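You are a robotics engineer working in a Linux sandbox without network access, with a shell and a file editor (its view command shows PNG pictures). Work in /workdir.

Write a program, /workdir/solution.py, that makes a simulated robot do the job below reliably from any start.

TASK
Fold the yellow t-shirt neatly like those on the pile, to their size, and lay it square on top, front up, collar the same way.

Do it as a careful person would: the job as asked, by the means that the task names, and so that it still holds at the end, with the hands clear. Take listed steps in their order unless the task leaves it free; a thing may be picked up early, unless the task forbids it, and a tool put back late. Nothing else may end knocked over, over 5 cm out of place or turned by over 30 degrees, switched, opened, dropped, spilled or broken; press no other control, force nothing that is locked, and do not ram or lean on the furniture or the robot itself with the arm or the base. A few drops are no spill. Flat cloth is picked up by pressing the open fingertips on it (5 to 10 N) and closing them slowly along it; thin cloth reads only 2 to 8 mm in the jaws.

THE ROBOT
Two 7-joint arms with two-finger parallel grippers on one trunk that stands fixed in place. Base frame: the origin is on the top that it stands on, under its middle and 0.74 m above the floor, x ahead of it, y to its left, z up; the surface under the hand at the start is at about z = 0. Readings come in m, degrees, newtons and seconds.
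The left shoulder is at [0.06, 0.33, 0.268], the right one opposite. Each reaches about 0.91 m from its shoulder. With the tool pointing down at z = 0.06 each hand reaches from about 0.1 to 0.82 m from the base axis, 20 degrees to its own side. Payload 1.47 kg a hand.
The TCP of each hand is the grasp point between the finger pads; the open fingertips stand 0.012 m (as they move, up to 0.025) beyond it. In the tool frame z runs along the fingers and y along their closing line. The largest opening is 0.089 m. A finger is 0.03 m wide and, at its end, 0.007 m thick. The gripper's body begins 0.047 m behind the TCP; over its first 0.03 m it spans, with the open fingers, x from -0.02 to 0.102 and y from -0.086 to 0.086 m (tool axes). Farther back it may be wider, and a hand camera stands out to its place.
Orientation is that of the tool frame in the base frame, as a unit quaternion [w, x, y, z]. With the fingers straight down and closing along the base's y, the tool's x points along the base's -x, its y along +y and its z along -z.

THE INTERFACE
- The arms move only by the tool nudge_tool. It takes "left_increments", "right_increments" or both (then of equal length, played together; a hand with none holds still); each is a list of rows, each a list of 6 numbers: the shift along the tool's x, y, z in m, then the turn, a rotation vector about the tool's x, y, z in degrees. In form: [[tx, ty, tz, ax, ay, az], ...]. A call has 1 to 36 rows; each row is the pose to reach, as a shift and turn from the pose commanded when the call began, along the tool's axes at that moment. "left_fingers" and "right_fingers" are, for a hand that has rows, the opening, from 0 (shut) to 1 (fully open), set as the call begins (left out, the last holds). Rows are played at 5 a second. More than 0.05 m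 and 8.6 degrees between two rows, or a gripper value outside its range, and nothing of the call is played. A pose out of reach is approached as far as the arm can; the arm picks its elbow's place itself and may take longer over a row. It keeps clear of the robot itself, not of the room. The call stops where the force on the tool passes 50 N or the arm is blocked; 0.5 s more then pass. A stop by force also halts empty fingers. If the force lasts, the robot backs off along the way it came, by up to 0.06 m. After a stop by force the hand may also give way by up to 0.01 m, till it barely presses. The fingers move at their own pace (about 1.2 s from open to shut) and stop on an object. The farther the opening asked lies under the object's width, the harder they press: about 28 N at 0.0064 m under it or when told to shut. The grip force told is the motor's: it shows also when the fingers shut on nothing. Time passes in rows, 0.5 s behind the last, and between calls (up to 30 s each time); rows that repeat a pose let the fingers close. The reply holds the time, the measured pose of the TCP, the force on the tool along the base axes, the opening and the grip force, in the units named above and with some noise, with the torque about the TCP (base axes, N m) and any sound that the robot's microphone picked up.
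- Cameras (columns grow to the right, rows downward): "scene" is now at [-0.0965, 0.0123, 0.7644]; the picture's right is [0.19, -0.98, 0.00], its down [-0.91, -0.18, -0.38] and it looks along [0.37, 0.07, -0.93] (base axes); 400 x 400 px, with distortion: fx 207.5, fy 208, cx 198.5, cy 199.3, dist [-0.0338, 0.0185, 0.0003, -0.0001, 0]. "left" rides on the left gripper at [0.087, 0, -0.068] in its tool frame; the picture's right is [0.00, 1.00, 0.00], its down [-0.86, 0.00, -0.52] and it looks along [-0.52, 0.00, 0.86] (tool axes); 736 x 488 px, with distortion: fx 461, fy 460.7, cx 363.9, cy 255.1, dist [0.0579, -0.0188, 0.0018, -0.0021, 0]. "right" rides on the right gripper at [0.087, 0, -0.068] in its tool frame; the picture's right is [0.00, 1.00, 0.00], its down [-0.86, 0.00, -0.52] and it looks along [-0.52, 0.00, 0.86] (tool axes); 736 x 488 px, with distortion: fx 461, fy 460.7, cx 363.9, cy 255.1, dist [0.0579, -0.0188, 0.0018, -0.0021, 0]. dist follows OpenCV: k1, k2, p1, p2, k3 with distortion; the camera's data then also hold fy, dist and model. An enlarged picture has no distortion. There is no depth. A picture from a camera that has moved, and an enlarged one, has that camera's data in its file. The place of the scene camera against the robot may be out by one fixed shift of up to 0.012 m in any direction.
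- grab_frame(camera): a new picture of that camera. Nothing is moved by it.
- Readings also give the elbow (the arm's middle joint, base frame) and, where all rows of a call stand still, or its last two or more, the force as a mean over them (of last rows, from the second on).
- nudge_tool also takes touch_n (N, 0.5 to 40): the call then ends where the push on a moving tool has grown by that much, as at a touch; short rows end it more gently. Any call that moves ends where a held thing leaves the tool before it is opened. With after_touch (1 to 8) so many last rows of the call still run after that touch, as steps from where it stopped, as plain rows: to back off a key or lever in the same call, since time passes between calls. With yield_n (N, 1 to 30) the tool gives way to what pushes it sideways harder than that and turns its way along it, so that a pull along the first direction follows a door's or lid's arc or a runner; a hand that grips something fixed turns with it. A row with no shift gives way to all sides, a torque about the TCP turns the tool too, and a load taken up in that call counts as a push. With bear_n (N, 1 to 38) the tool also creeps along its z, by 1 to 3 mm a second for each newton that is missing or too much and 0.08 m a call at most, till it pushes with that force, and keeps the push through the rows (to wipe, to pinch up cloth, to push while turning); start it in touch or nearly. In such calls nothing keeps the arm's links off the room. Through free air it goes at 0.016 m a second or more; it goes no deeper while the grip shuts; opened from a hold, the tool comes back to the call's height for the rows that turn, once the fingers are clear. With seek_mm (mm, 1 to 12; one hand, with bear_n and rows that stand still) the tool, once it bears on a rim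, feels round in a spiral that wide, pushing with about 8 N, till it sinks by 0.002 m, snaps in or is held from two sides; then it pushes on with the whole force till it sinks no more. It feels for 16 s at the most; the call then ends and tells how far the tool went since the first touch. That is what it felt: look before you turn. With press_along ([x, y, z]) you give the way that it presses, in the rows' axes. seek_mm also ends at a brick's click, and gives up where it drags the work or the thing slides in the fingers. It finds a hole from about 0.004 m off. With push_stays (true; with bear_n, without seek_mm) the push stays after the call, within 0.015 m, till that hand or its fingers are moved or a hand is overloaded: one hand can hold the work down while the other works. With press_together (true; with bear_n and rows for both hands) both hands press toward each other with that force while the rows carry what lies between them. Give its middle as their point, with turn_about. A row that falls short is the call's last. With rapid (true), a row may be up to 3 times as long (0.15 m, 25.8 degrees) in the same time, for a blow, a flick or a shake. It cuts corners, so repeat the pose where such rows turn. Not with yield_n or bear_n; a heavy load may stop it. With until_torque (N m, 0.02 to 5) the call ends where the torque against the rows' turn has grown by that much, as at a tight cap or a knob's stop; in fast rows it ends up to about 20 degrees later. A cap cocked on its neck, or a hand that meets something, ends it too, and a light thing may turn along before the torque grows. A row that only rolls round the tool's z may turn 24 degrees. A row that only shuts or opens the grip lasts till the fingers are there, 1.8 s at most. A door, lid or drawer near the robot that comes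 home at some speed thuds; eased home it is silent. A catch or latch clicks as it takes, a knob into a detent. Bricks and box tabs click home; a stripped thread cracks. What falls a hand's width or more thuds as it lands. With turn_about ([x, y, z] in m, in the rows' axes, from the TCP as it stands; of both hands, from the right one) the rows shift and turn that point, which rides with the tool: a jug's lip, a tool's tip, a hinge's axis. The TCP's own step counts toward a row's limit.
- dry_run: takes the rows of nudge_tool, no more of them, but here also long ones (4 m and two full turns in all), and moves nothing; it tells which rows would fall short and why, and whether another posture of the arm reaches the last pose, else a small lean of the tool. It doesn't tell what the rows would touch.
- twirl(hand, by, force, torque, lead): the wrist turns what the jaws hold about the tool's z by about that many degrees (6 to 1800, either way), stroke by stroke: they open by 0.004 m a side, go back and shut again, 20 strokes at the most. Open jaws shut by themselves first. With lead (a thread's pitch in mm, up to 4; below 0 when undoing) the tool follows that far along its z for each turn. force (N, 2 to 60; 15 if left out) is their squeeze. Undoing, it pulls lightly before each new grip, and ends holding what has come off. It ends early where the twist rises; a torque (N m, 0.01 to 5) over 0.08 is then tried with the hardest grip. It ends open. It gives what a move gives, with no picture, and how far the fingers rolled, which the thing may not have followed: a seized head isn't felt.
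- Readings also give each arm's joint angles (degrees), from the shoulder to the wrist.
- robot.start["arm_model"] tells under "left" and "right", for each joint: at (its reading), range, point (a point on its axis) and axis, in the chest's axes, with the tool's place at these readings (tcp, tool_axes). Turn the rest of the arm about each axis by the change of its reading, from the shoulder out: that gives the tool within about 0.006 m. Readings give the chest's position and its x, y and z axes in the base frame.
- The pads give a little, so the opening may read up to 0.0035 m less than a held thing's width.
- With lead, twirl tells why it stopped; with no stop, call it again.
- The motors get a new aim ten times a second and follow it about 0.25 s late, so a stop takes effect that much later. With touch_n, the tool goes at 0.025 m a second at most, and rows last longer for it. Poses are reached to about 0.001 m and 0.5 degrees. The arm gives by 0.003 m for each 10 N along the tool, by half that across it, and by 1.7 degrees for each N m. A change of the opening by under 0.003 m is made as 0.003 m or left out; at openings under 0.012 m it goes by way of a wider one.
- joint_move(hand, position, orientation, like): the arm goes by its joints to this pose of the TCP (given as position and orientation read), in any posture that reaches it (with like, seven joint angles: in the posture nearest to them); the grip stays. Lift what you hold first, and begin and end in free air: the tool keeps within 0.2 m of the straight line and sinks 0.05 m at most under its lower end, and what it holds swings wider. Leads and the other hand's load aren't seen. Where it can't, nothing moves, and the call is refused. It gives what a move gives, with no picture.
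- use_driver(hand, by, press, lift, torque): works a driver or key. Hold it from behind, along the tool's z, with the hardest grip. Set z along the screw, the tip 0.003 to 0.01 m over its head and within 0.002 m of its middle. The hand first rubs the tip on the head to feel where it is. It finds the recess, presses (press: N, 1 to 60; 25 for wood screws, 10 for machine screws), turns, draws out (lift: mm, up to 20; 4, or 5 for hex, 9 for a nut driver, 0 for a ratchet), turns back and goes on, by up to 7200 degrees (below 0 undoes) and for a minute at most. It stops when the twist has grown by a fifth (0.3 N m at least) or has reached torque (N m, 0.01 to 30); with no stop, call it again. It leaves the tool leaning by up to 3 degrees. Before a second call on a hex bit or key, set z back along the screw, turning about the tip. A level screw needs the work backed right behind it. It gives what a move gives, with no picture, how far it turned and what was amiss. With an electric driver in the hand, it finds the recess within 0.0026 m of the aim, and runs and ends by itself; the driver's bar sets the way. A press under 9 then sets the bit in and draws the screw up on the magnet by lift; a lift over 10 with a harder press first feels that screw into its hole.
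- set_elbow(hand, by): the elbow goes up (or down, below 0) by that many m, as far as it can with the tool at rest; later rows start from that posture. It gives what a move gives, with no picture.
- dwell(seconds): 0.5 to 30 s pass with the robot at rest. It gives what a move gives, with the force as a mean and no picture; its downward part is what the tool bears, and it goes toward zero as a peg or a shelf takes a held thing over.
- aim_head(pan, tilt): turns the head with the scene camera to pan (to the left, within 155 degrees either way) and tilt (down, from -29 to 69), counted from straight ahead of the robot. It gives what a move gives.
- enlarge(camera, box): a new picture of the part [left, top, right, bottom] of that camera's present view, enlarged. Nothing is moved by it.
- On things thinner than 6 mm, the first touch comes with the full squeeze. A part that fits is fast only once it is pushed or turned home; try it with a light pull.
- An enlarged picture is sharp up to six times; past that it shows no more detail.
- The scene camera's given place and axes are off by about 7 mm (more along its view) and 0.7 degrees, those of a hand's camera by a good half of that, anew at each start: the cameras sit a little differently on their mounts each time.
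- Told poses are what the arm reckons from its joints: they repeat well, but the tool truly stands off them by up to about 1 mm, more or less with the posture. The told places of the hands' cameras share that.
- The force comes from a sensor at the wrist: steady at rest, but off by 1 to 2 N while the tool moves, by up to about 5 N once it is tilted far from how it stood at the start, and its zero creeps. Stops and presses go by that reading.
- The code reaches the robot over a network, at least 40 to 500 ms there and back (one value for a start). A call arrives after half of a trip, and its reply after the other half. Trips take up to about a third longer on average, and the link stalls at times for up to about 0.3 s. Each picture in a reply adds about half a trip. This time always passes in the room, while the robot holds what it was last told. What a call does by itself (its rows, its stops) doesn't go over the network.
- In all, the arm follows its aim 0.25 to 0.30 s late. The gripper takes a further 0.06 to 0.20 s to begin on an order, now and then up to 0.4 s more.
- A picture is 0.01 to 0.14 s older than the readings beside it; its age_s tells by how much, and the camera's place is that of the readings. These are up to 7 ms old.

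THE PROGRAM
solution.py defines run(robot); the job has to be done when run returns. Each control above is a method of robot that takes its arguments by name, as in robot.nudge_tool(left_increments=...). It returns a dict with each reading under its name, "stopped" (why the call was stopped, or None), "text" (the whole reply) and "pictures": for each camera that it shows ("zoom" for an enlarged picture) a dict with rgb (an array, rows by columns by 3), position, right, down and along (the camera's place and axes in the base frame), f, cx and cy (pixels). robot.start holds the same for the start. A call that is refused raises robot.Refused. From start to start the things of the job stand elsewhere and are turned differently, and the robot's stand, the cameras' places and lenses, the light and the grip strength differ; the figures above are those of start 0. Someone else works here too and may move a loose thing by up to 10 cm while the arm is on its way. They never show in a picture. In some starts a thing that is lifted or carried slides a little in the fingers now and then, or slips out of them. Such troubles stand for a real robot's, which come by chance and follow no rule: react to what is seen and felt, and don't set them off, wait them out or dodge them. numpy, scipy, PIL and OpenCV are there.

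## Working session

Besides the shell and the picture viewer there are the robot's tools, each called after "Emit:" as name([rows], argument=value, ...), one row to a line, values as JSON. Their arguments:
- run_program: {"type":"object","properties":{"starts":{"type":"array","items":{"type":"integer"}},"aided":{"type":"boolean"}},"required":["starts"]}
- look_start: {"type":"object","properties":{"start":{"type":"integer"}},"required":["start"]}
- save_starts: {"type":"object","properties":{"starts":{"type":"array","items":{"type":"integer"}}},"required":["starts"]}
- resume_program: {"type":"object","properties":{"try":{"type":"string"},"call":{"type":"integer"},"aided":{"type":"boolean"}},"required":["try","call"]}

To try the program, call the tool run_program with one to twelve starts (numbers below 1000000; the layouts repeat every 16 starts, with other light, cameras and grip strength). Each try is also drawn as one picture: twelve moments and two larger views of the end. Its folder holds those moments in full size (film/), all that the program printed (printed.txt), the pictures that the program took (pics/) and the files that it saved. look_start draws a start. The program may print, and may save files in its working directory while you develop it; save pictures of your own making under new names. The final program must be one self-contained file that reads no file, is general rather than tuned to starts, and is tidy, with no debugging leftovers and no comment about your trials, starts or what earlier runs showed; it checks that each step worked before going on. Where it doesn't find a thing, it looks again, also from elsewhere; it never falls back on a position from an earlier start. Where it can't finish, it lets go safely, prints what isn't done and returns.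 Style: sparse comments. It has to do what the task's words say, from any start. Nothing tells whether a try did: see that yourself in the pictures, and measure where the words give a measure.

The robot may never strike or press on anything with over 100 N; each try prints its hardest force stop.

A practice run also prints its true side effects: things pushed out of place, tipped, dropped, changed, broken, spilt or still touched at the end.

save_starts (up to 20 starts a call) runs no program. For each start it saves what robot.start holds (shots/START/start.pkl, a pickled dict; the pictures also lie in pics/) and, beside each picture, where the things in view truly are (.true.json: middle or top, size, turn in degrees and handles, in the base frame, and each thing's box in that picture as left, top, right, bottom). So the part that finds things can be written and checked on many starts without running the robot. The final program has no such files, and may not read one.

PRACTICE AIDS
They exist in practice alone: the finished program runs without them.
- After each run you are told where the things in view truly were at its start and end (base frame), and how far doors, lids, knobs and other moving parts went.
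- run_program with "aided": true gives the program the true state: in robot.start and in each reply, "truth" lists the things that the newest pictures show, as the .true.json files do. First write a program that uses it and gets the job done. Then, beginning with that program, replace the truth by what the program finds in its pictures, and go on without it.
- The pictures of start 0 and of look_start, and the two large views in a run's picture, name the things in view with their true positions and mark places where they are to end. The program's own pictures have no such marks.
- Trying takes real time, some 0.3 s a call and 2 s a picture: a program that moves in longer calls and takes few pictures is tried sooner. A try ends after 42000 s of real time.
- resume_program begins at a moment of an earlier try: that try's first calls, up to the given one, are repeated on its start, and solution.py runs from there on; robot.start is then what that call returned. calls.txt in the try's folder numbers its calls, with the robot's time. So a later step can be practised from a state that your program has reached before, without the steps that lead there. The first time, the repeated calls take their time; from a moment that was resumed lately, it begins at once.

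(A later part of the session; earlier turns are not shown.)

View /tmp/m1.png

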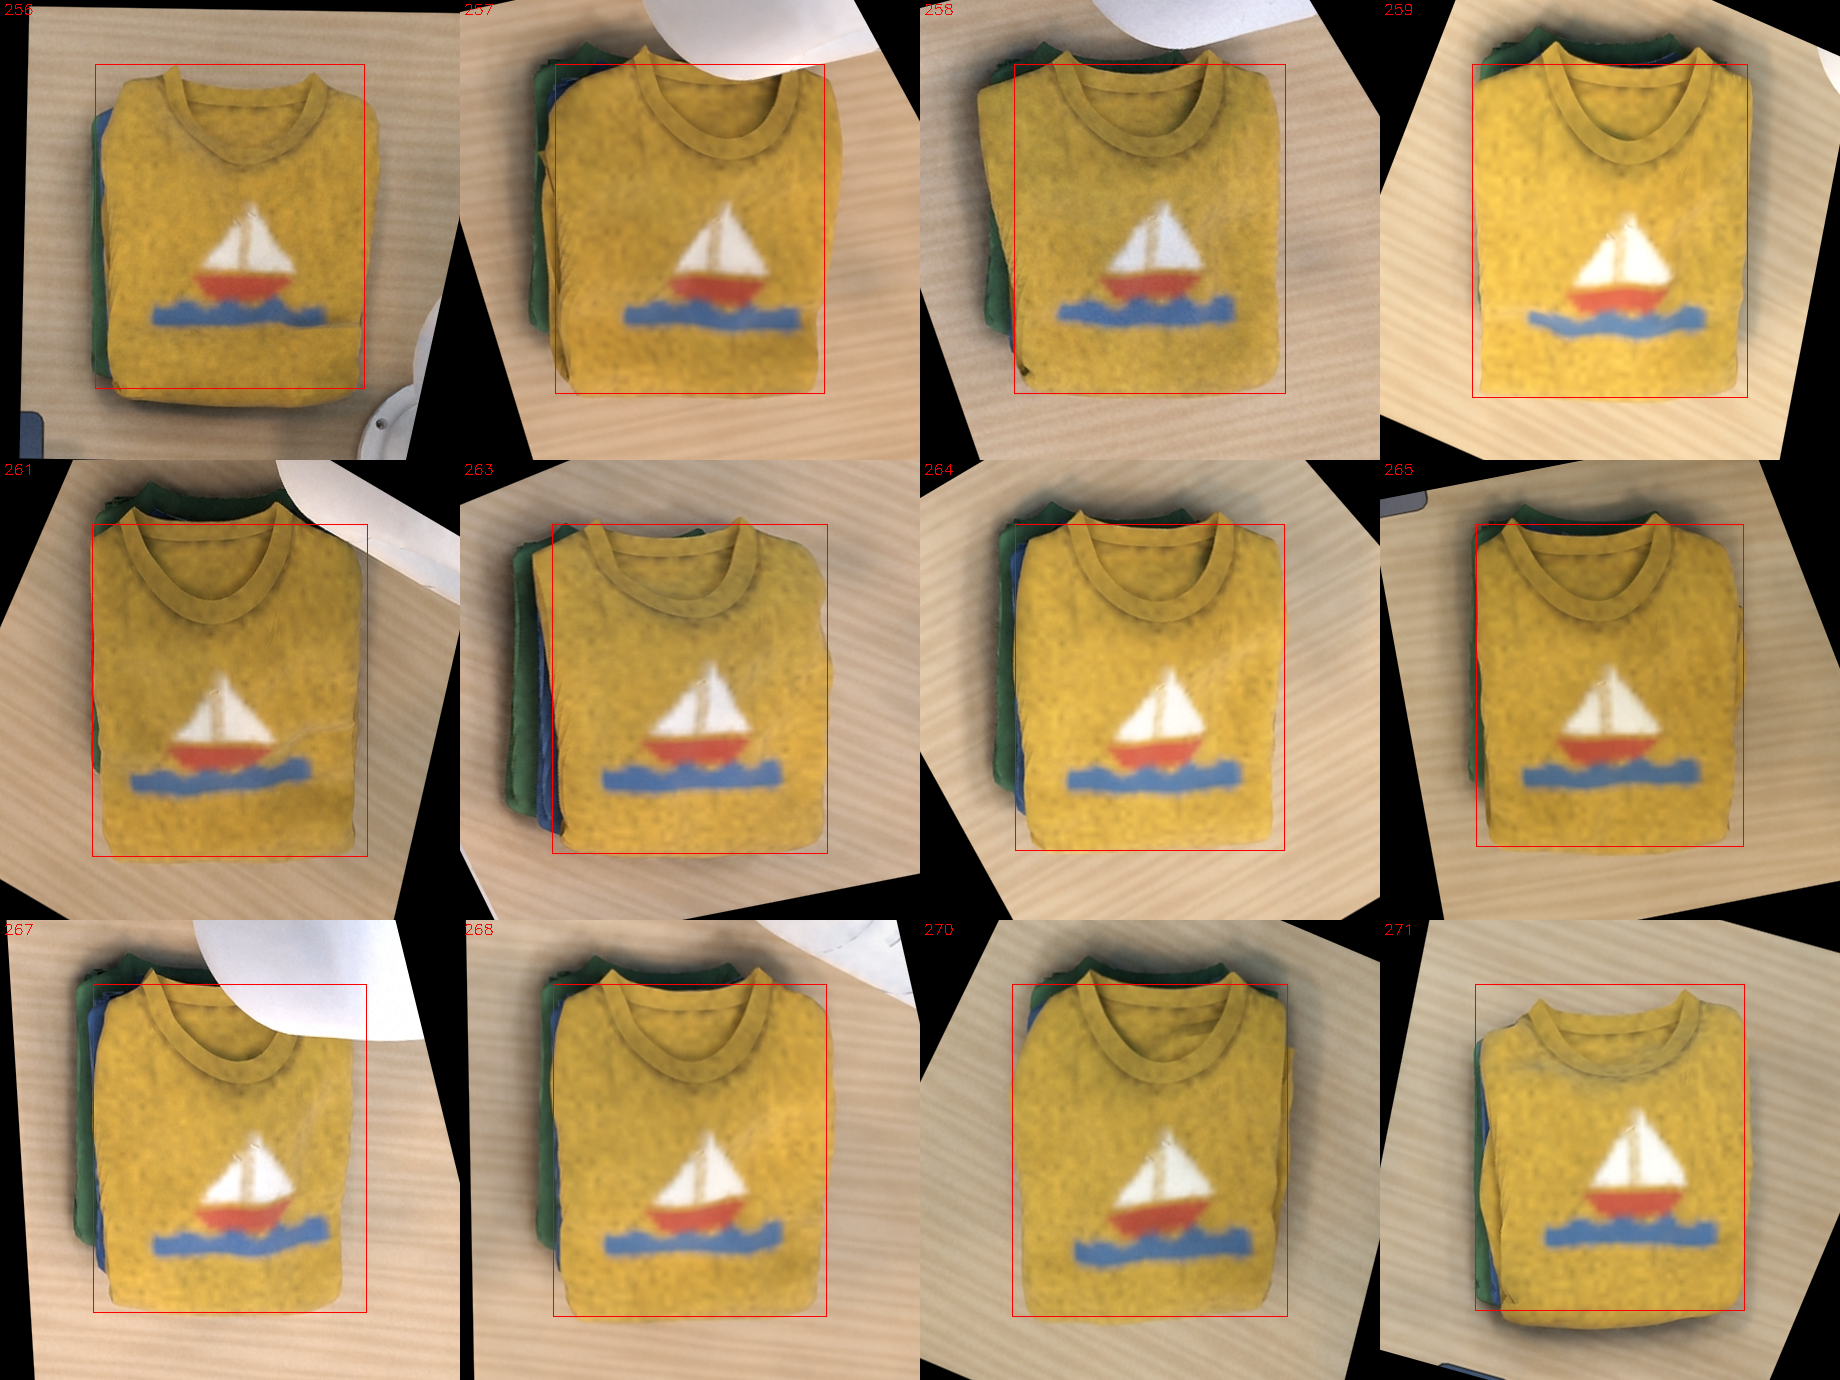

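```bash
cd /workdir; python3 - <<'E'
import numpy as np
T={256:((.32,-.168),(.219,-.158),-90),257:((.184,.33),(.286,.284),76),258:((.202,.315),(.302,.289),74),259:((.24,.197),(.342,.228),113),
261:((.238,.298),(.325,.365),119),263:((.42,-.231),(.377,-.327),-27),264:((.246,.18),(.336,.12),58),265:((.13,.135),(.233,.129),78),
267:((.195,.319),(.302,.326),92),268:((.176,.274),(.281,.277),92),270:((.174,.041),(.274,.079),113),271:((.36,-.027),(.264,-.048),-74)}
for k,(c,p,y) in T.items():
    a=np.radians(y+90); d=np.subtract(c,p); print(k,'collar off middle %+.1f cm, ahead %.1f cm'%(100*(d@(-np.sin(a),np.cos(a))),100*(d@(np.cos(a),np.sin(a)))))
E
grep -nE "open\(|pickle|imwrite|truth|import |print\(" solution.py; cmp solution.py runs/026_start271/solution.py && echo "file is the one that was run"; python3 -m pyflakes solution.py 2>&1 | head -3
```

```text
256 collar off middle -1.0 cm, ahead 10.1 cm
257 collar off middle -2.0 cm, ahead 11.0 cm
258 collar off middle +0.3 cm, ahead 10.3 cm
259 collar off middle -1.1 cm, ahead 10.6 cm
261 collar off middle +1.6 cm, ahead 10.9 cm
263 collar off middle +0.5 cm, ahead 10.5 cm
264 collar off middle -0.3 cm, ahead 10.8 cm
265 collar off middle +1.6 cm, ahead 10.2 cm
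267 collar off middle +0.3 cm, ahead 10.7 cm
268 collar off middle -0.1 cm, ahead 10.5 cm
270 collar off middle -0.4 cm, ahead 10.7 cm
271 collar off middle -0.6 cm, ahead 9.8 cm
2:import cv2
3:import numpy as np
4:from scipy import linalg, ndimage, optimize, stats
5:from scipy.spatial.transform import Rotation
1196:                print(f"{step.__name__} did not work: {trouble}")
1206:        print("The shirt lies folded on the pile.")
1208:        print(f"Not done: {trouble}")
file is the one that was run
python3.13: No module named pyflakes
```

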